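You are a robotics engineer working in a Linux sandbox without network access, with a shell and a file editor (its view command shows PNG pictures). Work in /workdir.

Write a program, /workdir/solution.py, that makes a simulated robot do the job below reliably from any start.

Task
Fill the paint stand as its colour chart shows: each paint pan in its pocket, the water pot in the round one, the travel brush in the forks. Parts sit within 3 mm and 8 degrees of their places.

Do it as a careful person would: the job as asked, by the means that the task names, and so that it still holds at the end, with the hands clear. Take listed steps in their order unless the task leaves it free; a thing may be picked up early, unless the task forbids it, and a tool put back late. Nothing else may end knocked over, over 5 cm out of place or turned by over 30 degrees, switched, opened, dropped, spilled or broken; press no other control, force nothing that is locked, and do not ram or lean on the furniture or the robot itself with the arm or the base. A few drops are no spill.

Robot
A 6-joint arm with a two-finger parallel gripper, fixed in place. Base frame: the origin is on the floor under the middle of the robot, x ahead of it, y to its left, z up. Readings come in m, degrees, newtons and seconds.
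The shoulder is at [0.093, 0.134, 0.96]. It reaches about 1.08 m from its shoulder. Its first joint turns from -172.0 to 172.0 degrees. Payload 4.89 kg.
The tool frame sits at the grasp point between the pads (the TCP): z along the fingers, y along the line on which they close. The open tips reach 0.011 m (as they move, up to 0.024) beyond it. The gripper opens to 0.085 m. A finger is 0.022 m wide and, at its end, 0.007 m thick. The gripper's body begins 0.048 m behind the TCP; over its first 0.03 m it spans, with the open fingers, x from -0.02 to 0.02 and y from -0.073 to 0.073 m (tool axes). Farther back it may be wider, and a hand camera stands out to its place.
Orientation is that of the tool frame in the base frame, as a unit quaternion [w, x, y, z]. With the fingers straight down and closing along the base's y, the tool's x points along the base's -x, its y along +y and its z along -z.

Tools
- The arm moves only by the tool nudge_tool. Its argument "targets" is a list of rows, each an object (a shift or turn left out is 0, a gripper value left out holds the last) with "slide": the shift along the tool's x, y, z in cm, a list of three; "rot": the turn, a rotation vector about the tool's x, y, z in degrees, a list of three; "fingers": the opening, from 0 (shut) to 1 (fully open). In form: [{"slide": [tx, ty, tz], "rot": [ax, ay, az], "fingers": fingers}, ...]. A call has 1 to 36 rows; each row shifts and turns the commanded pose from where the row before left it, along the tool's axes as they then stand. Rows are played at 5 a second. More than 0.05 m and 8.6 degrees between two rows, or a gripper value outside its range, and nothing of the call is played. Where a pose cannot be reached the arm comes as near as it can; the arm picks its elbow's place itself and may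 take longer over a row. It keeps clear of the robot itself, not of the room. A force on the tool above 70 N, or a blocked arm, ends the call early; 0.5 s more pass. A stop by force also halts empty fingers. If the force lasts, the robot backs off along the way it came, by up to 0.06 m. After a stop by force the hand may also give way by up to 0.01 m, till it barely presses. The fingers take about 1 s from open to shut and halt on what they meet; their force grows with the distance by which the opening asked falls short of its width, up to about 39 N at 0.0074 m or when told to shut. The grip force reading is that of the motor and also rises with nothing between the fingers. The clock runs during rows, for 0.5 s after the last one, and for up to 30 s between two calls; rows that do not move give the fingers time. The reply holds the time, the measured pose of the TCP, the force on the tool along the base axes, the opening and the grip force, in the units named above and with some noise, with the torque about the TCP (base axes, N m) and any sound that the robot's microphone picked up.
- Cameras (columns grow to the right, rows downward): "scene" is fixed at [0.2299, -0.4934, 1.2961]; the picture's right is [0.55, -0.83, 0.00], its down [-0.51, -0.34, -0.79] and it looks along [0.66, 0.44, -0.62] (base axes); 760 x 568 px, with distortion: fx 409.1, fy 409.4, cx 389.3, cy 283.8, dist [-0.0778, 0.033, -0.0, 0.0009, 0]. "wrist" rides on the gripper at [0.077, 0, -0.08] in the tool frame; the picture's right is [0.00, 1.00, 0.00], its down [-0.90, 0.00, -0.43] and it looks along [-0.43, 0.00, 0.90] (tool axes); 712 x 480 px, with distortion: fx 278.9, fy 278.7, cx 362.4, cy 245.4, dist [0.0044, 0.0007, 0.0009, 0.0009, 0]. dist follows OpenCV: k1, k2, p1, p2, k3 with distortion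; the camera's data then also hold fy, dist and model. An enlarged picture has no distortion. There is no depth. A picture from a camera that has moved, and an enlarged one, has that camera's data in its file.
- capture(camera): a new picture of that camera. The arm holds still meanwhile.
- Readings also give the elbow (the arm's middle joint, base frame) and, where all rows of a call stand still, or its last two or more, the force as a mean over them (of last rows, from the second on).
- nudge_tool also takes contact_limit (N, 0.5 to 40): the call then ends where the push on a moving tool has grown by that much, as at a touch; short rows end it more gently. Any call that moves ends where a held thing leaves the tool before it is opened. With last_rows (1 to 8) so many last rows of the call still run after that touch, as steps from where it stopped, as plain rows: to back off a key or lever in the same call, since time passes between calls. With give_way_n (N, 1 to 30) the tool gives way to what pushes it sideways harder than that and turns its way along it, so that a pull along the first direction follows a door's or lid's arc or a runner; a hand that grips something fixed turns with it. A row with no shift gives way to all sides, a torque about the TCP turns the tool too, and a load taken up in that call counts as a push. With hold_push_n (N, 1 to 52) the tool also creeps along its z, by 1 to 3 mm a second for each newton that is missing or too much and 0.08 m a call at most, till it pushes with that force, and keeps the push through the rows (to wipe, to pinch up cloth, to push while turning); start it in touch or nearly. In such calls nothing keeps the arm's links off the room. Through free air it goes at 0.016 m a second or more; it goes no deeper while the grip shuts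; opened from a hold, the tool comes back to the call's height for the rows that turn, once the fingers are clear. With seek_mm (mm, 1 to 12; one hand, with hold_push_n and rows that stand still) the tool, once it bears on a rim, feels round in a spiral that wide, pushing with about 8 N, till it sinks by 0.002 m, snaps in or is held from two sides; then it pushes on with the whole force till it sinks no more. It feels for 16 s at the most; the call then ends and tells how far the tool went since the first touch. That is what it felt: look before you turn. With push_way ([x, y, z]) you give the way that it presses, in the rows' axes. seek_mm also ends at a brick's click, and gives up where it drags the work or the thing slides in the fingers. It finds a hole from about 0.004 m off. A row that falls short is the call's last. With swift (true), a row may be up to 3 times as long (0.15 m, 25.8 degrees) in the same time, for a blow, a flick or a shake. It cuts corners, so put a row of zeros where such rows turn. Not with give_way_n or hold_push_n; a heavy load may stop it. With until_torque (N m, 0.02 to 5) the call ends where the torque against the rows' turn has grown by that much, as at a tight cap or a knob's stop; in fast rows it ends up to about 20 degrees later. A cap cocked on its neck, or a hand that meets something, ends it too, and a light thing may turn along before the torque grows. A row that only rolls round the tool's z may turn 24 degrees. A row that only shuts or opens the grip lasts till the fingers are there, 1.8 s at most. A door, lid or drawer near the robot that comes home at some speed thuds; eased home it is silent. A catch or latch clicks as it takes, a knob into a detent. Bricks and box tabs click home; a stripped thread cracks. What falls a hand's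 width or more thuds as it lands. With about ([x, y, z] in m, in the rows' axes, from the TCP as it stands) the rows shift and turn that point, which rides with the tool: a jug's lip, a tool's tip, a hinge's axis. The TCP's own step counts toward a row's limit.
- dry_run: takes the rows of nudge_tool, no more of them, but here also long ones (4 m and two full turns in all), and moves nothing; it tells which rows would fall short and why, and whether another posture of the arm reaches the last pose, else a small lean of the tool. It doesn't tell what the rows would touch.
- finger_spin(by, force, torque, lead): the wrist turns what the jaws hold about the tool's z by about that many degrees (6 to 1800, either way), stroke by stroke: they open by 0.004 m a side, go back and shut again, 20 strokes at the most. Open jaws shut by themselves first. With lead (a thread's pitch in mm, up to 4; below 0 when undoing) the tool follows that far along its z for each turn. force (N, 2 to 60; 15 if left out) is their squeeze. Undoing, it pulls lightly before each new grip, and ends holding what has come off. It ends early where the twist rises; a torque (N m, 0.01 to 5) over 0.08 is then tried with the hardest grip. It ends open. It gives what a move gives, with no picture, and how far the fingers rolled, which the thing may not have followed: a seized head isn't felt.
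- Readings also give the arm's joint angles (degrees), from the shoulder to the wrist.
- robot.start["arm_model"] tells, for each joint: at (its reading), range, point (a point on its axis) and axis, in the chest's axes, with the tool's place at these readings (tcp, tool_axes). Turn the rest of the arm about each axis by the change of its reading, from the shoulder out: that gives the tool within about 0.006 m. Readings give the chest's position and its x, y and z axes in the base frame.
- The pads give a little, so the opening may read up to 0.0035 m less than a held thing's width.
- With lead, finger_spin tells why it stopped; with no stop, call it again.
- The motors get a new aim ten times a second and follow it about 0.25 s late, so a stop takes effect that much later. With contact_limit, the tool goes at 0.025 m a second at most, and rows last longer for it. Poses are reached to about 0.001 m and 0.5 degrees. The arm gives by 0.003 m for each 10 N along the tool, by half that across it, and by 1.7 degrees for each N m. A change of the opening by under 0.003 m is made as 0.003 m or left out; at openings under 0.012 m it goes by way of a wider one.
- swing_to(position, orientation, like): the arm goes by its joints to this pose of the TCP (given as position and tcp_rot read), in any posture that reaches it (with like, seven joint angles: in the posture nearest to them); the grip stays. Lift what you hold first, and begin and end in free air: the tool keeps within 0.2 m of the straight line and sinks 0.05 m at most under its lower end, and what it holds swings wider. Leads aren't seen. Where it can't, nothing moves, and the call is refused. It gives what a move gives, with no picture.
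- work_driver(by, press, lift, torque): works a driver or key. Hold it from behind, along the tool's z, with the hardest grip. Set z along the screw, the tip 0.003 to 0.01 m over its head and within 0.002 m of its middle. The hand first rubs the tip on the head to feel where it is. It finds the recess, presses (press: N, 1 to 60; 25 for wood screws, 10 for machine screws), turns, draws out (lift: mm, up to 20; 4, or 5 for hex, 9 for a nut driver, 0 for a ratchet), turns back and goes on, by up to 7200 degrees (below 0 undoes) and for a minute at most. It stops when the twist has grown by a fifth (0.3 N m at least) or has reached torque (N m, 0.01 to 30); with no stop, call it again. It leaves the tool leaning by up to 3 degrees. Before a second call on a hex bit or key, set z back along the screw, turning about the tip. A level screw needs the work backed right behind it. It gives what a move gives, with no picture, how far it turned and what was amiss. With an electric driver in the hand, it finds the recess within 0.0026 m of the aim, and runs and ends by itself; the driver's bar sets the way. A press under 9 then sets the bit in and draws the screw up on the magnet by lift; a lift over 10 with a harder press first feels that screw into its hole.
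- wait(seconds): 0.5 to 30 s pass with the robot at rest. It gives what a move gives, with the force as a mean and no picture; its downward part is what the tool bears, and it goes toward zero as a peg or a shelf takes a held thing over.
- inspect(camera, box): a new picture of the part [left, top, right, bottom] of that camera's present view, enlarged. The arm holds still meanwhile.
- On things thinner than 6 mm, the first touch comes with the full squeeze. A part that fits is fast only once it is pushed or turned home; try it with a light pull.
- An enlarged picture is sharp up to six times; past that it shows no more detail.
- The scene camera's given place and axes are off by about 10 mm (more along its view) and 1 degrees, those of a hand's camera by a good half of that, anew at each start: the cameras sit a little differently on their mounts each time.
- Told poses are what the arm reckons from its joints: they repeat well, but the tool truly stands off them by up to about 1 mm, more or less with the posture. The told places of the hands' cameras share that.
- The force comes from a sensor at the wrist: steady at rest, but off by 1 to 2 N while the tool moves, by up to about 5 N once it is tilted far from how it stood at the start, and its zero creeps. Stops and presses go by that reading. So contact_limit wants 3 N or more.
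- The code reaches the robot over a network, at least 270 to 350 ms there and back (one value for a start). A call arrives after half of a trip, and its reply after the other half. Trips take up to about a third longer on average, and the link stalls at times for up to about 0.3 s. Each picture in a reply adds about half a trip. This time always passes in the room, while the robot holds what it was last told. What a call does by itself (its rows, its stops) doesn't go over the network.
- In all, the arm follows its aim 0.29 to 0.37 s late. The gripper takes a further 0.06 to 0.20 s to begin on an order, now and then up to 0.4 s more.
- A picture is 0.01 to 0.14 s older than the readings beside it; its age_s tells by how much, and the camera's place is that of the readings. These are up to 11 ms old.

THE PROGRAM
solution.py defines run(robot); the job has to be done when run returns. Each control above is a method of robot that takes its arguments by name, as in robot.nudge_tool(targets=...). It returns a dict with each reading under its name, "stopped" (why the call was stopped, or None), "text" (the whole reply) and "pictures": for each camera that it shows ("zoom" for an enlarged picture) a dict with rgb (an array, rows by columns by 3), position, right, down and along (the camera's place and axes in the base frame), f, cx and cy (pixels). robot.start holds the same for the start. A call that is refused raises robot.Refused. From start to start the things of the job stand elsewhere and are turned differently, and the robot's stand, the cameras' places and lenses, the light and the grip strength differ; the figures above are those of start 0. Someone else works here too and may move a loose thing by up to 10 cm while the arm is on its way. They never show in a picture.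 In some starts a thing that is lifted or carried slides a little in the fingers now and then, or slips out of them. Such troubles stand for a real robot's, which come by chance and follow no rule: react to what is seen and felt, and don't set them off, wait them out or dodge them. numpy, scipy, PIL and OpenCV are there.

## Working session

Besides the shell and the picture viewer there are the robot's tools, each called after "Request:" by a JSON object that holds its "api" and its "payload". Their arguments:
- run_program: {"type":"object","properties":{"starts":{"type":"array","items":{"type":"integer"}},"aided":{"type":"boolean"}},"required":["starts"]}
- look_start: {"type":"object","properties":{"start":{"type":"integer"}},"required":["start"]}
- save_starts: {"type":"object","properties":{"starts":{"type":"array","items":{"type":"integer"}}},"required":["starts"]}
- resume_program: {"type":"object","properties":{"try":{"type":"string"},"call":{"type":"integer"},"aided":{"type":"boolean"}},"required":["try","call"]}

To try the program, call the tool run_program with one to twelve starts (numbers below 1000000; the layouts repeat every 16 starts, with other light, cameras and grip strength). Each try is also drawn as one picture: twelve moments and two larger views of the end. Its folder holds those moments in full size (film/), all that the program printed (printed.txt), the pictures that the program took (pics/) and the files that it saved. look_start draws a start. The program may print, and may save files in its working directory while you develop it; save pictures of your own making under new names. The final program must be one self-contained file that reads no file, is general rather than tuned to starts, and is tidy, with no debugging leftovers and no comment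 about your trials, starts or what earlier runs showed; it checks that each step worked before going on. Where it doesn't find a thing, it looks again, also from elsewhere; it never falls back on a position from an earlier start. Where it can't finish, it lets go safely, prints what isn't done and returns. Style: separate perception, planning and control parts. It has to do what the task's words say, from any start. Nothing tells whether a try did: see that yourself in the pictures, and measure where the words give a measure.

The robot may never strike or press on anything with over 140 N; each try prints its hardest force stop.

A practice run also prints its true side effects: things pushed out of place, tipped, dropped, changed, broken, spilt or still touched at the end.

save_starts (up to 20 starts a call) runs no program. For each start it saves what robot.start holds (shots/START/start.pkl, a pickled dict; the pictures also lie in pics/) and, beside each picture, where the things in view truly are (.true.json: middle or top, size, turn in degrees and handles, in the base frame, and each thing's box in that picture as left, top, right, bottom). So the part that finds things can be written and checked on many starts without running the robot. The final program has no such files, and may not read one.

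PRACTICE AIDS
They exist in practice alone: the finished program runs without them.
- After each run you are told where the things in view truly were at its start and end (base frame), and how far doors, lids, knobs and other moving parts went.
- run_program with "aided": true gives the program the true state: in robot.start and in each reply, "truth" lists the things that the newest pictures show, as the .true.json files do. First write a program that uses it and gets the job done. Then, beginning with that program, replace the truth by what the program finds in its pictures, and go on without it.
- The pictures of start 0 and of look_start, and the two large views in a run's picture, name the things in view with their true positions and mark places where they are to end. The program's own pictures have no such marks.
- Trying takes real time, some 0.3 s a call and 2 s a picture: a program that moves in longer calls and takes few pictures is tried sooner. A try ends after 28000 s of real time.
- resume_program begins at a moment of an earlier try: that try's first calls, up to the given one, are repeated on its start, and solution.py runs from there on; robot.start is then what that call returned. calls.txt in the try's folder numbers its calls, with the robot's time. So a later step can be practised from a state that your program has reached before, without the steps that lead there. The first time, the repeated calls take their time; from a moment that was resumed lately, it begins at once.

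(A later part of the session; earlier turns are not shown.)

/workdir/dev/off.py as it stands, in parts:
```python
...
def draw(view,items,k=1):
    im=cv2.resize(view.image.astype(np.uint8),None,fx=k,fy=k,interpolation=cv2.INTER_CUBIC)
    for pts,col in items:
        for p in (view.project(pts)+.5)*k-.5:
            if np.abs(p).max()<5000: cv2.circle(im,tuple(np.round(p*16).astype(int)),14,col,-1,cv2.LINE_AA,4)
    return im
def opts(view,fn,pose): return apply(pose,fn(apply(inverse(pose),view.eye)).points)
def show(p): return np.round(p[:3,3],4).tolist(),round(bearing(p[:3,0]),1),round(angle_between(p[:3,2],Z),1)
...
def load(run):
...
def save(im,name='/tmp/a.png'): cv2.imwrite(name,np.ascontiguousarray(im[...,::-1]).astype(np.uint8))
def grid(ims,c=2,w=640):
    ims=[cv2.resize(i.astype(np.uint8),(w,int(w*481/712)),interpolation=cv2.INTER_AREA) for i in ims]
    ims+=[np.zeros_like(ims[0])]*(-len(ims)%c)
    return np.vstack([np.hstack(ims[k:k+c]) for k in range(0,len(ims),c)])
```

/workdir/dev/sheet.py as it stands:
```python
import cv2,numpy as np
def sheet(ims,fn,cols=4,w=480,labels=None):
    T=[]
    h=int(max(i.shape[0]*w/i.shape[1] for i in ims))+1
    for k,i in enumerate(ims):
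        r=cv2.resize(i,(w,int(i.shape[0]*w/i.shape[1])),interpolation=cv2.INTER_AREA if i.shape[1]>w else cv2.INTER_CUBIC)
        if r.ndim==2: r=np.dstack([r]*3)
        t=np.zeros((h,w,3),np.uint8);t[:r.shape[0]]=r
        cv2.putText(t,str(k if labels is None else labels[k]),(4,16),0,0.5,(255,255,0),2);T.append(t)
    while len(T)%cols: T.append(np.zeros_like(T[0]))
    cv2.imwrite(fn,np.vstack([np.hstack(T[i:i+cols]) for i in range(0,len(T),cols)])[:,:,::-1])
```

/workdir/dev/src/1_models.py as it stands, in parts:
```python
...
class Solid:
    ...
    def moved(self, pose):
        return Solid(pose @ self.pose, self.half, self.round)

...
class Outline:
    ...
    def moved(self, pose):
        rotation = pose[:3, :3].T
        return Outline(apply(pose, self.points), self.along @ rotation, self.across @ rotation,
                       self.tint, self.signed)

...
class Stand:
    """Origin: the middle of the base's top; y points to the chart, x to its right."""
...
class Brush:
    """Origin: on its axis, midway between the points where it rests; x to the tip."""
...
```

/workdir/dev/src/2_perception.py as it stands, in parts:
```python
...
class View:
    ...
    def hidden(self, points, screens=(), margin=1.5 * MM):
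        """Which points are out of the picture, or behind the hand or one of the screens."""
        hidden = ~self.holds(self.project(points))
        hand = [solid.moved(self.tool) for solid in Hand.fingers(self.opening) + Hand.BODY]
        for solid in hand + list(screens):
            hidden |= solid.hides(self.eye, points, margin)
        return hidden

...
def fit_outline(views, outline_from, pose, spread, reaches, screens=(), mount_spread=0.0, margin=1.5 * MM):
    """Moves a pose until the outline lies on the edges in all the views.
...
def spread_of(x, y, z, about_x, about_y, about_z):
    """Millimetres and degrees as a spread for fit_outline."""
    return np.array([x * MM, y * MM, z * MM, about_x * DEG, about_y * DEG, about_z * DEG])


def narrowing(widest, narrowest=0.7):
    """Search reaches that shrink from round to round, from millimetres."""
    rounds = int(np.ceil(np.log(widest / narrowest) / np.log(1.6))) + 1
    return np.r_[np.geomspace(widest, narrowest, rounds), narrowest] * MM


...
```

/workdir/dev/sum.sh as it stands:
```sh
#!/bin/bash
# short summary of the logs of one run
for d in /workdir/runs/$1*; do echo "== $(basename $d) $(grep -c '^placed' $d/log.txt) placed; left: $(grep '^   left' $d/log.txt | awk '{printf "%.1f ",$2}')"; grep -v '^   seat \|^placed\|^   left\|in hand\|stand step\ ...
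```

Request:
{"api": "run_program", "payload": {"starts": [0,2,3,7,8,9,11,13,14,15], "aided": true}}

```text
start 0: the program ran to its end; ended at 940 s after 425 calls; force stops 0; side effects: none; picture: runs/010_start0/film.png
truly, at the start (base frame, m): paint stand middle [0.832, -0.072, 0.813], turned 20.0 degrees; yellow paint pan middle [0.866, 0.24, 0.772], turned -84.0 degrees; orange paint pan middle [0.809, -0.353, 0.772], turned -11.0 degrees; red paint pan middle [0.81, 0.139, 0.772], turned -163.0 degrees; pink paint pan middle [0.757, -0.246, 0.772], turned -101.0 degrees; purple paint pan middle [0.817, 0.194, 0.772], turned 173.0 degrees; blue paint pan middle [0.77, 0.242, 0.772], turned -22.0 degrees; teal paint pan middle [0.817, -0.245, 0.772], turned -76.0 degrees; green paint pan middle [0.823, 0.245, 0.772], turned -4.0 degrees; brown paint pan middle [0.812, -0.301, 0.772], turned -96.0 degrees; black paint pan middle [0.771, 0.19, 0.772], turned -92.0 degrees; water pot middle [0.753, -0.342, 0.782], turned -91.0 degrees; travel brush middle [0.87, -0.301, 0.782], turned -91.0 degrees; pan board middle [0.815, 0.19, 0.758], turned -92.0 degrees
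truly, at the end (base frame, m): paint stand middle [0.835, -0.005, 0.813], turned 6.0 degrees; yellow paint pan middle [0.746, 0.006, 0.77], turned 5.0 degrees; orange paint pan middle [0.751, -0.046, 0.77], turned -174.0 degrees; red paint pan middle [0.776, 0.009, 0.77], turned 6.0 degrees; pink paint pan middle [0.782, -0.043, 0.77], turned 5.0 degrees; purple paint pan middle [0.807, 0.011, 0.77], turned 6.0 degrees; blue paint pan middle [0.812, -0.04, 0.77], turned 6.0 degrees; teal paint pan middle [0.839, 0.015, 0.77], turned 6.0 degrees; green paint pan middle [0.844, -0.036, 0.77], turned 6.0 degrees; brown paint pan middle [0.87, 0.018, 0.77], turned 6.0 degrees; black paint pan middle [0.875, -0.033, 0.77], turned 6.0 degrees; water pot middle [0.753, -0.342, 0.782], turned -91.0 degrees; travel brush middle [0.87, -0.301, 0.782], turned -91.0 degrees; brush board middle [0.812, -0.299, 0.768], turned -91.0 degrees; knock-out middle [1.094, -0.133, 0.751], turned 6.0 degrees; knock-out middle [1.098, -0.124, 0.751], turned 6.0 degrees
seated 6 real s 721 pics 125

start 2: the program ran to its end; ended at 487 s after 213 calls; force stops 0; side effects: palette pot is still touched; picture: runs/010_start2/film.png
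truly, at the start (base frame, m): paint stand middle [0.849, -0.035, 0.813], turned 13.0 degrees; yellow paint pan middle [0.87, 0.297, 0.772], turned -82.0 degrees; orange paint pan middle [0.846, -0.298, 0.772], turned 13.0 degrees; red paint pan middle [0.82, 0.207, 0.772], turned 164.0 degrees; pink paint pan middle [0.739, -0.228, 0.772], turned -85.0 degrees; purple paint pan middle [0.87, 0.245, 0.772], turned -105.0 degrees; blue paint pan middle [0.774, 0.295, 0.772], turned -20.0 degrees; teal paint pan middle [0.807, -0.219, 0.772], turned -139.0 degrees; green paint pan middle [0.778, 0.218, 0.772], turned 94.0 degrees; brown paint pan middle [0.807, -0.266, 0.772], turned -80.0 degrees; black paint pan middle [0.822, 0.267, 0.772], turned -135.0 degrees; water pot middle [0.762, -0.322, 0.782], turned -75.0 degrees; travel brush middle [0.863, -0.25, 0.782], turned -75.0 degrees
truly, at the end (base frame, m): paint stand middle [0.849, -0.035, 0.813], turned 13.0 degrees; yellow paint pan middle [0.758, -0.036, 0.77], turned 13.0 degrees; orange paint pan middle [0.846, -0.298, 0.772], turned 13.0 degrees; red paint pan middle [0.789, -0.029, 0.77], turned 13.0 degrees; pink paint pan middle [0.8, -0.079, 0.77], turned 13.0 degrees; purple paint pan middle [0.819, -0.022, 0.77], turned 13.0 degrees; blue paint pan middle [0.831, -0.072, 0.77], turned 14.0 degrees; teal paint pan middle [0.85, -0.015, 0.77], turned 13.0 degrees; green paint pan middle [0.861, -0.065, 0.77], turned -167.0 degrees; brown paint pan middle [0.88, -0.008, 0.77], turned 13.0 degrees; black paint pan middle [0.892, -0.058, 0.77], turned 13.0 degrees; water pot middle [0.928, -0.008, 0.797], turned 38.0 degrees; travel brush middle [0.863, -0.25, 0.782], turned -75.0 degrees;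 wood chip middle [1.028, -0.026, 0.751], turned -102.0 degrees; front bumper middle [1.043, 0.027, 0.751], turned -12.0 degrees; axle bar middle [1.083, -0.02, 0.751], turned -80.0 degrees
CRASH
seated 9 real s 427 pics 61

start 3: the program ran to its end; ended at 547 s after 244 calls; force stops 0; side effects: palette brush is still touched; picture: runs/010_start3/film.png
truly, at the start (base frame, m): paint stand middle [0.774, 0.007, 0.813], turned -161.0 degrees; yellow paint pan middle [0.82, 0.297, 0.772], turned -82.0 degrees; orange paint pan middle [0.744, -0.302, 0.772], turned -10.0 degrees; red paint pan middle [0.738, 0.189, 0.772], turned -76.0 degrees; pink paint pan middle [0.69, -0.196, 0.772], turned -100.0 degrees; purple paint pan middle [0.82, 0.245, 0.772], turned -105.0 degrees; blue paint pan middle [0.724, 0.295, 0.772], turned -20.0 degrees; teal paint pan middle [0.75, -0.194, 0.772], turned -75.0 degrees; green paint pan middle [0.769, 0.287, 0.772], turned -52.0 degrees; brown paint pan middle [0.737, -0.257, 0.772], turned 177.0 degrees; black paint pan middle [0.771, 0.23, 0.772], turned 110.0 degrees; water pot middle [0.688, -0.292, 0.782], turned -90.0 degrees; travel brush middle [0.804, -0.249, 0.782], turned -90.0 degrees
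truly, at the end (base frame, m): paint stand middle [0.774, 0.007, 0.813], turned -161.0 degrees; yellow paint pan middle [0.864, 0.017, 0.77], turned -161.0 degrees; orange paint pan middle [0.847, 0.065, 0.77], turned 19.0 degrees; red paint pan middle [0.834, 0.007, 0.77], turned -161.0 degrees; pink paint pan middle [0.819, 0.056, 0.77], turned -161.0 degrees; purple paint pan middle [0.806, -0.003, 0.77], turned -161.0 degrees; blue paint pan middle [0.789, 0.046, 0.77], turned -161.0 degrees; teal paint pan middle [0.777, -0.014, 0.77], turned -161.0 degrees; green paint pan middle [0.759, 0.036, 0.77], turned -161.0 degrees; brown paint pan middle [0.746, -0.023, 0.77], turned -161.0 degrees; black paint pan middle [0.73, 0.025, 0.77], turned 19.0 degrees; water pot middle [0.698, -0.029, 0.78], turned -91.0 degrees; travel brush middle [0.748, 0.07, 0.803], turned -162.0 degrees; pan board middle [0.77, 0.245, 0.758], turned -90.0 degrees; front bumper middle [0.993, 0.027, 0.751], turned -12.0 degrees; rear bumper middle [1.017, 0.06, 0.751], turned -49.0 degrees
CRASH
seated 10 real s 453 pics 71

start 7: the program ran to its end; ended at 457 s after 210 calls; force stops 0; side effects: none; picture: runs/010_start7/film.png
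truly, at the start (base frame, m): paint stand middle [0.792, -0.053, 0.813], turned -155.0 degrees; yellow paint pan middle [0.82, 0.247, 0.772], turned -82.0 degrees; orange paint pan middle [0.761, -0.347, 0.772], turned -5.0 degrees; red paint pan middle [0.811, 0.147, 0.772], turned 82.0 degrees; pink paint pan middle [0.698, -0.246, 0.772], turned -95.0 degrees; purple paint pan middle [0.79, 0.196, 0.772], turned 166.0 degrees; blue paint pan middle [0.739, 0.236, 0.772], turned 170.0 degrees; teal paint pan middle [0.758, -0.239, 0.772], turned -70.0 degrees; green paint pan middle [0.764, 0.144, 0.772], turned -124.0 degrees; brown paint pan middle [0.758, -0.295, 0.772], turned -90.0 degrees; black paint pan middle [0.726, 0.193, 0.772], turned -90.0 degrees; water pot middle [0.704, -0.342, 0.782], turned -85.0 degrees; travel brush middle [0.816, -0.289, 0.782], turned -85.0 degrees; pan board middle [0.77, 0.195, 0.758], turned -90.0 degrees
truly, at the end (base frame, m): paint stand middle [0.792, -0.053, 0.813], turned -155.0 degrees; yellow paint pan middle [0.88, -0.034, 0.77], turned -156.0 degrees; orange paint pan middle [0.859, 0.013, 0.77], turned 25.0 degrees; red paint pan middle [0.852, -0.047, 0.77], turned 25.0 degrees; pink paint pan middle [0.83, -0.001, 0.77], turned -155.0 degrees; purple paint pan middle [0.823, -0.06, 0.77], turned 25.0 degrees; blue paint pan middle [0.802, -0.013, 0.77], turned 25.0 degrees; teal paint pan middle [0.758, -0.239, 0.772], turned -70.0 degrees; green paint pan middle [0.774, -0.026, 0.77], turned -155.0 degrees; brown paint pan middle [0.767, -0.086, 0.77], turned -155.0 degrees; black paint pan middle [0.745, -0.039, 0.77], turned -155.0 degrees; water pot middle [0.719, -0.097, 0.78], turned -80.0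 degrees; travel brush middle [0.758, 0.007, 0.785], turned -156.0 degrees; pan board middle [0.77, 0.195, 0.758], turned -90.0 degrees; front bumper middle [0.993, -0.023, 0.751], turned -12.0 degrees; rear bumper middle [1.017, 0.01, 0.751], turned -49.0 degrees
seated 11 real s 386 pics 60

start 8: the program ran to its end; ended at 491 s after 217 calls; force stops 0; side effects: none; picture: runs/010_start8/film.png
truly, at the start (base frame, m): paint stand middle [0.892, 0.004, 0.813], turned -19.0 degrees; yellow paint pan middle [0.92, 0.297, 0.772], turned -82.0 degrees; orange paint pan middle [0.864, -0.297, 0.772], turned 0.0 degrees; red paint pan middle [0.879, 0.253, 0.772], turned 43.0 degrees; pink paint pan middle [0.792, -0.202, 0.772], turned -90.0 degrees; purple paint pan middle [0.876, 0.304, 0.772], turned 162.0 degrees; blue paint pan middle [0.824, 0.295, 0.772], turned -20.0 degrees; teal paint pan middle [0.851, -0.19, 0.772], turned -65.0 degrees; green paint pan middle [0.918, 0.191, 0.772], turned -65.0 degrees; brown paint pan middle [0.873, -0.241, 0.772], turned -109.0 degrees; black paint pan middle [0.859, 0.201, 0.772], turned -179.0 degrees; water pot middle [0.807, -0.297, 0.782], turned -80.0 degrees; travel brush middle [0.914, -0.235, 0.782], turned -80.0 degrees; pan board middle [0.87, 0.245, 0.758], turned -90.0 degrees
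truly, at the end (base frame, m): paint stand middle [0.892, 0.005, 0.813], turned -19.0 degrees; yellow paint pan middle [0.814, 0.052, 0.77], turned -19.0 degrees; orange paint pan middle [0.798, 0.003, 0.77], turned 162.0 degrees; red paint pan middle [0.844, 0.041, 0.77], turned 161.0 degrees; pink paint pan middle [0.828, -0.007, 0.77], turned -19.0 degrees; purple paint pan middle [0.873, 0.032, 0.77], turned 161.0 degrees; blue paint pan middle [0.857, -0.017, 0.77], turned -19.0 degrees; teal paint pan middle [0.902, 0.022, 0.77], turned -19.0 degrees; green paint pan middle [0.887, -0.027, 0.77], turned -19.0 degrees; brown paint pan middle [0.933, 0.011, 0.77], turned -19.0 degrees; black paint pan middle [0.916, -0.038, 0.77], turned -19.0 degrees; water pot middle [0.974, -0.013, 0.78], turned 1.0 degrees; travel brush middle [0.914, -0.235, 0.782], turned -80.0 degrees
seated 10 real s 423 pics 61

start 9: the program ran to its end; ended at 521 s after 231 calls; force stops 0; side effects: palette brush is still touched; picture: runs/010_start9/film.png
truly, at the start (base frame, m): paint stand middle [0.771, -0.054, 0.813], turned -176.0 degrees; yellow paint pan middle [0.82, 0.247, 0.772], turned -82.0 degrees; orange paint pan middle [0.758, -0.344, 0.772], turned -9.0 degrees; red paint pan middle [0.722, 0.141, 0.772], turned 5.0 degrees; pink paint pan middle [0.702, -0.239, 0.772], turned -99.0 degrees; purple paint pan middle [0.82, 0.195, 0.772], turned -105.0 degrees; blue paint pan middle [0.772, 0.196, 0.772], turned 2.0 degrees; teal paint pan middle [0.762, -0.236, 0.772], turned -74.0 degrees; green paint pan middle [0.818, 0.141, 0.772], turned -65.0 degrees; brown paint pan middle [0.759, -0.292, 0.772], turned -94.0 degrees;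 black paint pan middle [0.734, 0.23, 0.772], turned 153.0 degrees; water pot middle [0.702, -0.335, 0.782], turned -89.0 degrees; travel brush middle [0.818, -0.29, 0.782], turned -89.0 degrees; pan board middle [0.77, 0.195, 0.758], turned -90.0 degrees
truly, at the end (base frame, m): paint stand middle [0.775, -0.054, 0.813], turned -176.0 degrees; yellow paint pan middle [0.864, -0.067, 0.77], turned -176.0 degrees; orange paint pan middle [0.86, -0.016, 0.77], turned 4.0 degrees; red paint pan middle [0.833, -0.069, 0.77], turned 4.0 degrees; pink paint pan middle [0.829, -0.018, 0.77], turned -176.0 degrees; purple paint pan middle [0.802, -0.072, 0.77], turned -176.0 degrees; blue paint pan middle [0.799, -0.02, 0.77], turned -176.0 degrees; teal paint pan middle [0.772, -0.075, 0.77], turned -176.0 degrees; green paint pan middle [0.768, -0.023, 0.77], turned -176.0 degrees; brown paint pan middle [0.74, -0.076, 0.77], turned -176.0 degrees; black paint pan middle [0.736, -0.025, 0.77], turned 4.0 degrees; water pot middle [0.691, -0.07, 0.78], turned -101.0 degrees; travel brush middle [0.737, 0.013, 0.793], turned -175.0 degrees; pan board middle [0.77, 0.195, 0.758], turned -90.0 degrees; rear bumper middle [1.017, 0.01, 0.751], turned -49.0 degrees; hub disc middle [1.036, 0.033, 0.751], turned -25.0 degrees
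CRASH
seated 11 real s 435 pics 67

start 11: the program ran to its end; ended at 496 s after 221 calls; force stops 0; side effects: palette pot is still touched; picture: runs/010_start11/film.png
truly, at the start (base frame, m): paint stand middle [0.906, 0.063, 0.813], turned 11.0 degrees; yellow paint pan middle [0.92, 0.347, 0.772], turned -82.0 degrees; orange paint pan middle [0.857, -0.244, 0.772], turned -4.0 degrees; red paint pan middle [0.877, 0.3, 0.772], turned 6.0 degrees; pink paint pan middle [0.792, -0.144, 0.772], turned -94.0 degrees; purple paint pan middle [0.92, 0.295, 0.772], turned -105.0 degrees; blue paint pan middle [0.838, 0.345, 0.772], turned 56.0 degrees; teal paint pan middle [0.851, -0.136, 0.772], turned -69.0 degrees; green paint pan middle [0.894, 0.243, 0.772], turned -103.0 degrees; brown paint pan middle [0.836, -0.192, 0.772], turned 1.0 degrees; black paint pan middle [0.826, 0.293, 0.772], turned -90.0 degrees; water pot middle [0.8, -0.24, 0.782], turned -84.0 degrees; travel brush middle [0.911, -0.185, 0.782], turned -84.0 degrees; brush board middle [0.853, -0.19, 0.768], turned -84.0 degrees
truly, at the end (base frame, m): paint stand middle [0.905, 0.063, 0.813], turned 10.0 degrees; yellow paint pan middle [0.815, 0.067, 0.77], turned 11.0 degrees; orange paint pan middle [0.825, 0.016, 0.77], turned -170.0 degrees; red paint pan middle [0.845, 0.072, 0.77], turned -170.0 degrees; pink paint pan middle [0.856, 0.022, 0.77], turned 11.0 degrees; purple paint pan middle [0.877, 0.078, 0.77], turned 10.0 degrees; blue paint pan middle [0.886, 0.026, 0.77], turned -170.0 degrees; teal paint pan middle [0.906, 0.083, 0.77], turned 10.0 degrees; green paint pan middle [0.916, 0.032, 0.77], turned 10.0 degrees; brown paint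 pan middle [0.938, 0.089, 0.77], turned -170.0 degrees; black paint pan middle [0.947, 0.039, 0.77], turned 11.0 degrees; water pot middle [0.986, 0.087, 0.796], turned 7.0 degrees; travel brush middle [0.911, -0.185, 0.782], turned -84.0 degrees; front bumper middle [1.093, 0.077, 0.751], turned -12.0 degrees; wood chip middle [1.078, 0.024, 0.751], turned -102.0 degrees; rear bumper middle [1.117, 0.11, 0.751], turned -49.0 degrees
CRASH
seated 10 real s 442 pics 64

start 13: the program ran to its end; ended at 476 s after 222 calls; force stops 0; side effects: none; picture: runs/010_start13/film.png
truly, at the start (base frame, m): paint stand middle [0.865, -0.072, 0.813], turned -163.0 degrees; yellow paint pan middle [0.854, 0.2, 0.772], turned 172.0 degrees; orange paint pan middle [0.858, -0.402, 0.772], turned 26.0 degrees; red paint pan middle [0.772, 0.091, 0.772], turned 5.0 degrees; pink paint pan middle [0.758, -0.315, 0.772], turned -89.0 degrees; purple paint pan middle [0.87, 0.145, 0.772], turned -105.0 degrees; blue paint pan middle [0.774, 0.195, 0.772], turned -20.0 degrees; teal paint pan middle [0.817, -0.301, 0.772], turned -64.0 degrees; green paint pan middle [0.868, 0.091, 0.772], turned -65.0 degrees; brown paint pan middle [0.823, -0.357, 0.772], turned -84.0 degrees; black paint pan middle [0.787, 0.14, 0.772], turned 44.0 degrees; water pot middle [0.774, -0.409, 0.782], turned -79.0 degrees; travel brush middle [0.88, -0.345, 0.782], turned -79.0 degrees
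truly, at the end (base frame, m): paint stand middle [0.866, -0.072, 0.813], turned -163.0 degrees; yellow paint pan middle [0.956, -0.064, 0.77], turned 17.0 degrees; orange paint pan middle [0.941, -0.015, 0.77], turned 17.0 degrees; red paint pan middle [0.926, -0.073, 0.77], turned 17.0 degrees; pink paint pan middle [0.911, -0.024, 0.77], turned -162.0 degrees; purple paint pan middle [0.897, -0.083, 0.77], turned -162.0 degrees; blue paint pan middle [0.882, -0.033, 0.77], turned -163.0 degrees; teal paint pan middle [0.868, -0.092, 0.77], turned -162.0 degrees; green paint pan middle [0.852, -0.043, 0.77], turned -163.0 degrees; brown paint pan middle [0.838, -0.101, 0.77], turned -163.0 degrees; black paint pan middle [0.822, -0.052, 0.77], turned 17.0 degrees; water pot middle [0.789, -0.106, 0.78], turned -82.0 degrees; travel brush middle [0.841, -0.007, 0.785], turned -163.0 degrees; pan board middle [0.82, 0.145, 0.758], turned -90.0 degrees; front bumper middle [1.043, -0.073, 0.751], turned -12.0 degrees; rear bumper middle [1.067, -0.04, 0.751], turned -49.0 degrees
seated 12 real s 422 pics 65

start 14: the program ran to its end; ended at 557 s after 250 calls; force stops 0; side effects: none; picture: runs/010_start14/film.png
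truly, at the start (base frame, m): paint stand middle [0.863, 0.052, 0.813], turned 168.0 degrees; yellow paint pan middle [0.87, 0.347, 0.772], turned -82.0 degrees; orange paint pan middle [0.81, -0.244, 0.772], turned 5.0 degrees; red paint pan middle [0.819, 0.251, 0.772], turned -134.0 degrees; pink paint pan middle [0.731, -0.155, 0.772], turned -85.0 degrees; purple paint pan middle [0.869, 0.248, 0.772], turned 139.0 degrees; blue paint pan middle [0.856, 0.311, 0.772], turned -99.0 degrees; teal paint pan middle [0.789, -0.138, 0.772], turned -60.0 degrees; green paint pan middle [0.77, 0.244, 0.772], turned -157.0 degrees; brown paint pan middle [0.782, -0.192, 0.772], turned 130.0 degrees; black paint pan middle [0.776, 0.293, 0.772], turned -90.0 degrees; water pot middle [0.754, -0.248, 0.782], turned -75.0 degrees; travel brush middle [0.855, -0.177, 0.782], turned -75.0 degrees; brush board middle [0.799, -0.191, 0.768], turned -75.0 degrees
truly, at the end (base frame, m): paint stand middle [0.863, 0.052, 0.813], turned 168.0 degrees; yellow paint pan middle [0.945, 0.014, 0.77], turned 168.0 degrees; orange paint pan middle [0.956, 0.064, 0.77], turned -12.0 degrees; red paint pan middle [0.915, 0.021, 0.77], turned 168.0 degrees; pink paint pan middle [0.926, 0.072, 0.77], turned 168.0 degrees; purple paint pan middle [0.885, 0.028, 0.77], turned -12.0 degrees; blue paint pan middle [0.896, 0.078, 0.77], turned 167.0 degrees; teal paint pan middle [0.854, 0.035, 0.77], turned 167.0 degrees; green paint pan middle [0.865, 0.085, 0.77], turned 167.0 degrees; brown paint pan middle [0.824, 0.041, 0.77], turned -12.0 degrees; black paint pan middle [0.835, 0.091, 0.77], turned 168.0 degrees; water pot middle [0.779, 0.061, 0.78], turned -131.0 degrees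; travel brush middle [0.872, 0.121, 0.785], turned 168.0 degrees; front bumper middle [1.043, 0.077, 0.751], turned -12.0 degrees; rear bumper middle [1.067, 0.11, 0.751], turned -49.0 degrees; pan board middle [0.82, 0.295, 0.758], turned -90.0 degrees
seated 12 real s 478 pics 69

start 15: the program ran to its end; ended at 453 s after 225 calls; force stops 0; side effects: none; picture: runs/010_start15/film.png
truly, at the start (base frame, m): paint stand middle [0.862, -0.052, 0.813], turned -78.0 degrees; yellow paint pan middle [0.871, 0.243, 0.772], turned -175.0 degrees; orange paint pan middle [0.829, -0.347, 0.772], turned -11.0 degrees; red paint pan middle [0.822, 0.141, 0.772], turned 5.0 degrees; pink paint pan middle [0.776, -0.24, 0.772], turned -101.0 degrees; purple paint pan middle [0.92, 0.195, 0.772], turned -105.0 degrees; blue paint pan middle [0.824, 0.245, 0.772], turned -20.0 degrees; teal paint pan middle [0.836, -0.239, 0.772], turned -76.0 degrees; green paint pan middle [0.918, 0.141, 0.772], turned -65.0 degrees; brown paint pan middle [0.832, -0.295, 0.772], turned -96.0 degrees; black paint pan middle [0.826, 0.193, 0.772], turned -90.0 degrees; water pot middle [0.773, -0.336, 0.782], turned -91.0 degrees; travel brush middle [0.89, -0.294, 0.782], turned -91.0 degrees
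truly, at the end (base frame, m): paint stand middle [0.862, -0.051, 0.813], turned -78.0 degrees; yellow paint pan middle [0.863, 0.039, 0.77], turned 102.0 degrees; orange paint pan middle [0.813, 0.029, 0.77], turned 102.0 degrees; red paint pan middle [0.869, 0.009, 0.77], turned 102.0 degrees; pink paint pan middle [0.819, -0.002, 0.77], turned -78.0 degrees; purple paint pan middle [0.876, -0.021, 0.77], turned -78.0 degrees; blue paint pan middle [0.826, -0.032, 0.77], turned -78.0 degrees; teal paint pan middle [0.882, -0.052, 0.77], turned -78.0 degrees; green paint pan middle [0.831, -0.063, 0.77], turned -78.0 degrees; brown paint pan middle [0.888, -0.083, 0.77], turned -78.0 degrees; black paint pan middle [0.838, -0.093, 0.77], turned -78.0 degrees; water pot middle [0.889, -0.131, 0.78], turned -69.0 degrees; travel brush middle [0.796, -0.07, 0.785], turned -78.0 degrees; brush board middle [0.832, -0.293, 0.768], turned -91.0 degrees; pan board middle [0.87, 0.195, 0.758], turned -90.0 degrees; front bumper middle [1.093, -0.023, 0.751], turned -12.0 degrees
seated 12 real s 399 pics 65
```

```bash
cd /workdir; dev/sum.sh 010 200
```

```text
== 010_start0 10 placed; left: 0.2 0.2 0.3 0.2 0.3 0.6 0.6 0.2 0.3 1.0 
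pan 3 of the back row: it does not sit in its place
pan 4 of the back row: it does not sit in its place
the water pot: it does not stay where it was seen
the water pot: it does not stay where it was seen
the water pot: it does not stay where it was seen
the water pot: it does not stay where it was seen
the travel brush: it does not stay where it was seen
the travel brush: it does not stay where it was seen
the travel brush: it does not stay where it was seen
the travel brush: it does not stay where it was seen
== 010_start11 10 placed; left: -0.1 0.2 0.6 -0.0 -1.9 0.0 0.5 0.2 0.6 0.8 3.0 2.6 3.5 3.0 
the water pot: it does not go in
Traceback (most recent call last):
<run_path>.Setback: it does not go in
== 010_start13 12 placed; left: 0.1 -0.1 0.1 -0.2 -0.2 0.3 -0.2 0.5 0.7 1.1 -0.3 0.9 
== 010_start14 12 placed; left: 0.1 -0.2 -0.2 -0.2 -0.2 0.1 0.3 0.1 0.3 0.9 3.0 -0.1 1.1 
pan 1 of the back row: it does not sit in its place
   [49] nudge_tool ['stopped in row 4: the held thing left the tool; the commanded pose is now the measured one'] width 0.01
pan 2 of the back row: it slipped out of the fingers
pan 2 of the back row: it does not sit in its place
== 010_start15 12 placed; left: 0.1 -0.3 -0.1 -0.1 -0.4 -0.1 -0.2 -0.2 0.2 0.8 -0.4 0.4 
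pan 2 of the front row: it does not stay where it was seen
== 010_start2 9 placed; left: 0.2 0.0 -0.1 -0.1 -0.1 -0.1 0.1 0.2 0.6 3.7 2.8 3.0 2.4 
pan 2 of the back row: it does not sit in its place
pan 1 of the front row: there is no room or reach to take it
pan 1 of the front row: there is no room or reach to take it
pan 1 of the front row: there is no room or reach to take it
pan 1 of the front row: there is no room or reach to take it
the water pot: it does not go in
Traceback (most recent call last):
<run_path>.Setback: it does not go in
== 010_start3 11 placed; left: -0.1 0.1 0.3 0.1 -0.1 0.1 0.5 -0.2 0.7 0.8 0.4 
pan 1 of the back row: it does not sit in its place
pan 2 of the back row: it does not sit in its place
pan 1 of the front row: it does not sit in its place
pan 2 of the front row: it does not sit in its place
pan 3 of the front row: it does not sit in its place
the travel brush: the stand is not where it was
Traceback (most recent call last):
<run_path>.Setback: the stand is not where it was
== 010_start7 11 placed; left: -0.1 -0.1 0.0 0.1 0.2 0.3 0.3 0.5 0.7 -0.5 0.6 
pan 4 of the back row: there is no room or reach to take it
pan 4 of the back row: there is no room or reach to take it
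pan 4 of the back row: there is no room or reach to take it
pan 4 of the back row: there is no room or reach to take it
== 010_start8 11 placed; left: -0.3 -0.1 -0.1 0.1 -0.1 0.1 0.0 0.3 0.7 1.1 -0.4 
pan 1 of the back row: it does not sit in its place
the travel brush: there is no room or reach to take it
the travel brush: there is no room or reach to take it
the travel brush: there is no room or reach to take it
the travel brush: there is no room or reach to take it
== 010_start9 11 placed; left: -0.0 -0.2 -0.5 0.3 -0.1 0.4 0.6 0.1 1.3 0.6 -0.5 
pan 1 of the back row: it does not sit in its place
pan 2 of the back row: it does not sit in its place
pan 3 of the back row: it does not sit in its place
pan 5 of the back row: it does not sit in its place
the travel brush: the stand is not where it was
Traceback (most recent call last):
<run_path>.Setback: the stand is not where it was
```

```bash
cd /workdir; grep -v '^   seat \|^placed' runs/010_start0/log.txt | cut -c1-150 | head -n 48; echo; grep "stand step" runs/010_start{9,11,2,3}/log.txt | cut -c5-110; sed -n 1,22p runs/010_start14/log.txt | grep -v '^   seat ' | cut -c1-150; grep -h "in hand" runs/010_*/log.txt | awk -F'[][]' '{split($4,a,",");split($6,b,","); if (a[1]^2>4 || a[3]^2>4 || b[2]^2>2) print}'
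```

```text
calibrated 6 sup 0.8 [837.5, -19.2, 769.1] yaw 5.6 tilt 0.2 mount [-4.6, -2.3, 3.8] [0.39, 0.52, 0.18]
calibrated 6 sup 0.95 [837.4, -19.1, 769.4] yaw 5.7 tilt 0.1 mount [-4.7, -2.6, 3.5] [0.29, 0.56, 0.06]
[31] t=94.8 pan 1 of the back row [866.5, 240.7, 766.4] yaw 96.3 tilt 0.0 hd 90 slide 0 pitch -3 roll 0 open 29 cost 0.0
[34] t=101.9 pan 1 of the back row [864.5, 240.2, 770.1] yaw 95.9 tilt 0.0 hd 90 slide 0 pitch -3 roll 0 open 29 cost 0.0
   [43] v17 in hand [-2.66, 0.29, 3.62] [0.0, -1.0, -0.2]
   left 0.16 [1.0, -0.4, 1.2] True
[49] t=131.8 pan 2 of the back row [809.7, 139.5, 766.4] yaw 16.6 tilt 0.0 hd 90 slide 0 pitch -3 roll 0 open 29 cost 0.2
[53] t=144.4 pan 2 of the back row [809.4, 141.3, 769.8] yaw 17.1 tilt 0.0 hd 90 slide 0 pitch -3 roll 0 open 29 cost 0.2
   [63] v22 in hand [-1.61, 0.34, 3.4] [0.1, -0.3, -0.3]
   left 0.18 [0.4, 0.3, 1.5] True
[69] t=177.5 pan 3 of the back row [817.1, 194.5, 766.4] yaw 172.7 tilt 0.0 hd -90 slide 0 pitch -3 roll 0 open 24 cost 1.8
   [80] v26 in hand [0.57, 0.22, 0.13] [0.1, 0.2, 0.1]
   left 0.28 [-1.2, 0.2, 3.9] False
pan 3 of the back row: it does not sit in its place
[95] t=240.1 pan 4 of the back row [817.0, -244.3, 768.1] yaw 103.9 tilt 0.0 hd 90 slide 0 pitch -3 roll 0 open 29 cost 0.1
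   [104] v33 in hand [-1.56, 0.22, 3.18] [-0.1, -0.3, 0.2]
   left 0.19 [-0.1, -0.7, 1.7] True
pan 4 of the back row: it does not sit in its place
[114] t=281.5 pan 5 of the back row [811.3, -300.4, 768.5] yaw 83.8 tilt 0.0 hd 90 slide 0 pitch -3 roll 0 open 29 cost 0.1
   [123] v38 in hand [-1.77, 0.19, 3.38] [0.0, -0.1, 0.0]
   left 0.27 [0.5, -0.3, 1.5] True
[129] t=313.6 pan 1 of the front row [807.6, -351.3, 769.9] yaw 168.8 tilt 0.0 hd -90 slide 0 pitch 0 roll 0 open 29 cost 0.2
   [138] v42 in hand [-0.73, 0.17, 3.05] [0.0, -0.1, 0.0]
   left 0.6 [0.7, -0.5, 1.4] True
[144] t=348.8 pan 2 of the front row [756.4, -240.3, 773.6] yaw 78.5 tilt 0.0 hd 90 slide 0 pitch 0 roll 0 open 29 cost 0.1
[147] t=356.1 pan 2 of the front row [755.9, -245.4, 769.8] yaw 78.8 tilt 0.0 hd 90 slide 0 pitch 0 roll 0 open 29 cost 0.1
   [156] v47 in hand [-0.84, 0.16, 2.66] [0.1, 0.4, 0.0]
   left 0.63 [-0.3, -0.4, 4.1] False
[162] t=383.5 pan 3 of the front row [772.0, 243.1, 770.3] yaw 157.7 tilt 0.0 hd 90 slide 0 pitch 0 roll 0 open 29 cost 0.2
[165] t=391.4 pan 3 of the front row [770.4, 242.3, 766.4] yaw 158.2 tilt 0.0 hd 90 slide 0 pitch 0 roll 0 open 29 cost 0.2
   [174] v52 in hand [-0.21, 0.17, -0.14] [0.1, -0.1, -0.1]
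   left 0.16 [0.4, 0.0, 1.9] True
[180] t=419.3 pan 4 of the front row [820.4, 243.2, 771.0] yaw 175.1 tilt 0.0 hd 90 slide 0 pitch 0 roll 0 open 29 cost 0.3
[183] t=426.8 pan 4 of the front row [822.5, 245.3, 766.4] yaw 175.6 tilt 0.0 hd 90 slide 0 pitch 0 roll 0 open 29 cost 0.3
[186] t=430.6 pan 4 of the front row [822.4, 243.4, 769.9] yaw 175.6 tilt 0.0 hd 90 slide 0 pitch 0 roll 0 open 29 cost 0.3
[189] t=434.3 pan 4 of the front row [822.7, 245.4, 766.4] yaw 176.0 tilt 0.0 hd 90 slide 0 pitch 0 roll 0 open 29 cost 0.3
   [198] v59 in hand [-0.38, 0.17, -0.88] [-0.1, 0.5, 0.0]
   left 0.27 [0.8, -1.4, 1.9] True
   [204] stand step [-0.72, -0.05, -0.33] [0.15, 0.02, -0.07]
[204] t=462.2 pan 5 of the front row [770.6, 189.9, 766.4] yaw 87.9 tilt 0.0 hd 90 slide 0 pitch 0 roll 0 open 29 cost 0.0
   [213] v63 in hand [0.16, 0.16, 0.12] [0.0, -0.2, -0.0]
   left 0.98 [0.8, -0.7, 1.6] True
[228] t=520.5 the water pot [753.8, -342.8, 764.9] yaw 0.0 tilt 0.0 hd 140 slide 0 pitch 0 roll 0 open 46 cost 0.0
[235] t=535.2 the water pot [753.7, -341.9, 765.4] yaw 0.0 tilt 0.0 hd 140 slide 0 pitch 0 roll 0 open 46 cost 0.0
[242] t=549.1 the water pot [753.8, -342.1, 765.5] yaw 0.0 tilt 0.0 hd 140 slide 0 pitch 0 roll 0 open 46 cost 0.0
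[249] t=563.2 the water pot [753.9, -342.0, 765.2] yaw 0.0 tilt 0.0 hd 140 slide 0 pitch 0 roll 0 open 46 cost 0.0
the water pot: it does not stay where it was seen
[257] t=581.7 the water pot [753.8, -341.9, 765.3] yaw 0.0 tilt 0.0 hd 140 slide 0 pitch 0 roll 0 open 46 cost 0.0

/010_start9/log.txt:   [53] stand step [-0.02, -0.64, 0.01] [0.02, -0.02, -0.01]
/010_start9/log.txt:   [80] stand step [-1.33, 0.27, -0.16] [-0.07, -0.08, 0.01]
/010_start9/log.txt:   [117] stand step [-0.91, 0.34, -0.18] [-0.1, -0.04, -0.05]
/010_start9/log.txt:   [190] stand step [-1.12, -0.04, -0.22] [0.16, -0.02, -0.08]
/010_start9/log.txt:   [215] stand step [0.01, -0.79, 0.36] [-0.02, 0.06, -0.04]
/010_start11/log.txt:   [52] stand step [0.14, -0.79, 0.13] [0.07, 0.01, -0.03]
/010_start11/log.txt:   [86] stand step [-0.3, -0.71, -0.07] [0.07, 0.08, 0.05]
/010_start11/log.txt:   [101] stand step [-0.29, -0.77, 0.14] [0.1, 0.02, 0.05]
/010_start11/log.txt:   [116] stand step [-0.55, 1.44, 0.23] [0.06, 0.04, -0.06]
/010_start11/log.txt:   [203] stand step [0.73, -1.12, 0.01] [-0.11, 0.02, 0.06]
/010_start2/log.txt:   [54] stand step [-0.75, -0.0, 0.05] [-0.08, -0.0, 0.05]
/010_start2/log.txt:   [195] stand step [0.05, -0.7, 0.03] [-0.12, -0.08, 0.08]
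/010_start3/log.txt:   [35] stand step [0.3, -0.66, 0.06] [0.06, -0.04, 0.06]
/010_start3/log.txt:   [124] stand step [0.33, -1.43, -0.57] [0.11, -0.07, -0.03]
/010_start3/log.txt:   [165] stand step [0.53, 0.71, -0.01] [-0.07, 0.11, 0.02]
/010_start3/log.txt:   [229] stand step [-0.89, 0.15, 0.23] [-0.07, 0.05, -0.01]
calibrated 6 sup 0.97 [865.5, 65.1, 769.0] yaw 167.4 tilt 0.1 mount [-0.3, -3.9, -3.3] [-0.04, 0.05, 0.09]
[19] t=51.0 pan 1 of the back row [870.5, 345.8, 765.9] yaw 97.7 tilt 0.0 hd 90 slide 0 pitch -3 roll 0 open 29 cost 4.1
[22] t=62.0 pan 1 of the back row [868.4, 345.5, 769.6] yaw 97.9 tilt 0.0 hd 90 slide 0 pitch -3 roll 0 open 29 cost 4.0
   [31] v11 in hand [-2.57, 0.02, 4.09] [-0.0, -0.2, 0.1]
   left 0.1 [1.4, 0.3, 1.3] True
pan 1 of the back row: it does not sit in its place
placed pan 1 of the back row
[41] t=100.9 pan 2 of the back row [819.2, 250.0, 765.9] yaw 46.1 tilt 0.0 hd 90 slide 0 pitch -3 roll 0 open 29 cost 0.2
   [49] nudge_tool ['stopped in row 4: the held thing left the tool; the commanded pose is now the measured one'] width 0.01
pan 2 of the back row: it slipped out of the fingers
[53] t=129.6 pan 2 of the back row [821.4, 249.2, 765.9] yaw 82.8 tilt 0.0 hd 90 slide 0 pitch -3 roll 0 open 29 cost 0.1
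   [62] v18 in hand [0.87, -0.0, 0.07] [0.1, 0.1, 0.2]
   left -0.19 [-0.9, 0.1, 4.0] False
pan 2 of the back row: it does not sit in its place
placed pan 2 of the back row
[72] t=170.8 pan 3 of the back row [869.2, 246.8, 765.9] yaw 138.6 tilt 0.0 hd 90 slide 0 pitch -3 roll 0 open 29 cost 0.1
   [81] v23 in hand [-0.48, 0.05, -1.66] [0.0, 0.1, 0.1]
   left -0.17 [-1.0, 0.6, 4.5] False
placed pan 3 of the back row
   [43] v17 in hand [-2.66, 0.29, 3.62] [0.0, -1.0, -0.2]
   [63] v22 in hand [-1.61, 0.34, 3.4] [0.1, -0.3, -0.3]
   [104] v33 in hand [-1.56, 0.22, 3.18] [-0.1, -0.3, 0.2]
   [123] v38 in hand [-1.77, 0.19, 3.38] [0.0, -0.1, 0.0]
   [138] v42 in hand [-0.73, 0.17, 3.05] [0.0, -0.1, 0.0]
   [156] v47 in hand [-0.84, 0.16, 2.66] [0.1, 0.4, 0.0]
   [31] v11 in hand [-1.33, 0.98, 3.1] [0.1, -0.4, -0.7]
   [70] v21 in hand [-0.42, 0.98, -2.8] [0.0, 0.2, -0.7]
   [37] v14 in hand [-1.93, -0.2, 2.68] [-0.1, 0.1, 0.2]
   [70] v23 in hand [-1.42, -0.1, 4.07] [-0.1, -0.3, 0.1]
   [151] v45 in hand [-1.48, -0.03, 2.82] [0.0, -0.2, 0.1]
   [169] v50 in hand [-1.35, -0.1, 2.59] [-0.1, -0.2, 0.3]
   [184] v54 in hand [-0.68, -0.12, 2.36] [-0.0, -0.1, 0.2]
   [31] v11 in hand [-2.57, 0.02, 4.09] [-0.0, -0.2, 0.1]
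   [31] v11 in hand [-1.48, 0.3, 2.6] [0.2, -0.0, -0.3]
   [31] v11 in hand [-1.56, 0.25, 3.68] [-0.0, -0.5, 0.2]
   [56] v18 in hand [-1.63, -0.24, 3.86] [-0.0, 0.1, -0.2]
   [75] v23 in hand [-1.39, -0.26, 3.4] [-0.1, -0.2, 0.2]
   [93] v28 in hand [-1.85, -0.45, 3.9] [-0.2, -0.7, 0.1]
   [145] v42 in hand [-1.43, -0.34, 3.09] [-0.1, 0.2, 0.6]
   [96] v29 in hand [-0.65, -0.06, 3.12] [0.1, 0.5, -0.2]
   [151] v44 in hand [-1.35, -0.01, 3.34] [0.1, -0.3, -0.1]
   [184] v53 in hand [0.5, 0.01, -3.24] [-0.0, -0.5, -0.3]
   [214] v61 in hand [-0.7, 0.03, 3.84] [-0.1, -0.4, 0.0]
   [230] v65 in hand [9.41, -0.2, 2.61] [0.0, -16.0, -0.2]
```

```bash
cd /workdir/dev; tail -n 8 ../runs/010_start9/log.txt | head -1; grep -A6 "travel brush \[" ../runs/010_start9/log.txt | cut -c1-120 | head -7; cat > t4.py <<'E'
from off import *
ims=[]
L,view,scene=load('010_start0')
for i in (68,101):
    v=view(i);sc=scene(i);p=sc.parts[10] if i<90 else sc.parts[11]
    if p.pose is not None:
        f=fit_outline([v],p.shape.outline,p.pose,spread_of(9,9,15,0,0,0),narrowing(2.5));print(i,p.name,f.support,f.seen,show(f.pose))
        ims.append(draw(v,[(opts(v,p.shape.outline,f.pose),(255,0,255))]))
    else: ims.append(v.image)
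for run,ids in (('010_start3',(-1,)),('010_start9',(-2,-1)),('010_start2',(-1,))):
    L,view,scene=load(run)
    for i in ids:
        v=view(i);sc=scene(i)
        if L[i]['notes']:
            r=L[i]['notes'][0][3];ims.append(draw(v,[(opts(v,Brush.outline,r),(255,0,255))]));continue
        screens=[p.shape.SOLID.moved(p.pose) for p in sc.parts if p.pose is not None]
        f=fit_outline([v],Stand.outline,sc.stand,spread_of(2,2,.3,.15,.15,1),narrowing(2.5,.5),screens);print(run,f.support,f.seen)
        P=opts(v,Stand.outline,f.pose);P=P[~v.hidden(P,screens)]
        ims.append(draw(v,[(P,(255,0,255))]))
save(grid(ims,2,712))
E
python3 t4.py
```

```text
    self.fit(part)
[220] t=489.8 the travel brush [819.2, -272.4, 782.1] yaw -88.5 tilt 0.0 hd 0 slide 0 pitch 0 roll 0 open 19 cost 0.4
   [230] v65 in hand [9.41, -0.2, 2.61] [0.0, -16.0, -0.2]
the travel brush: the stand is not where it was
Traceback (most recent call last):
  File "solution.py", line 1481, in run
    try: _run(_Spy(robot))
         ~~~~^^^^^^^^^^^^^
101 the travel brush 0.9454545454545454 1.0 ([0.8725, -0.2811, 0.7803], np.float64(-91.0), np.float64(0.0))
010_start3 0.5514705882352942 0.24156305506216696
010_start9 0.6886792452830188 0.1882770870337478
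010_start2 0.625 0.1867145421903052
```

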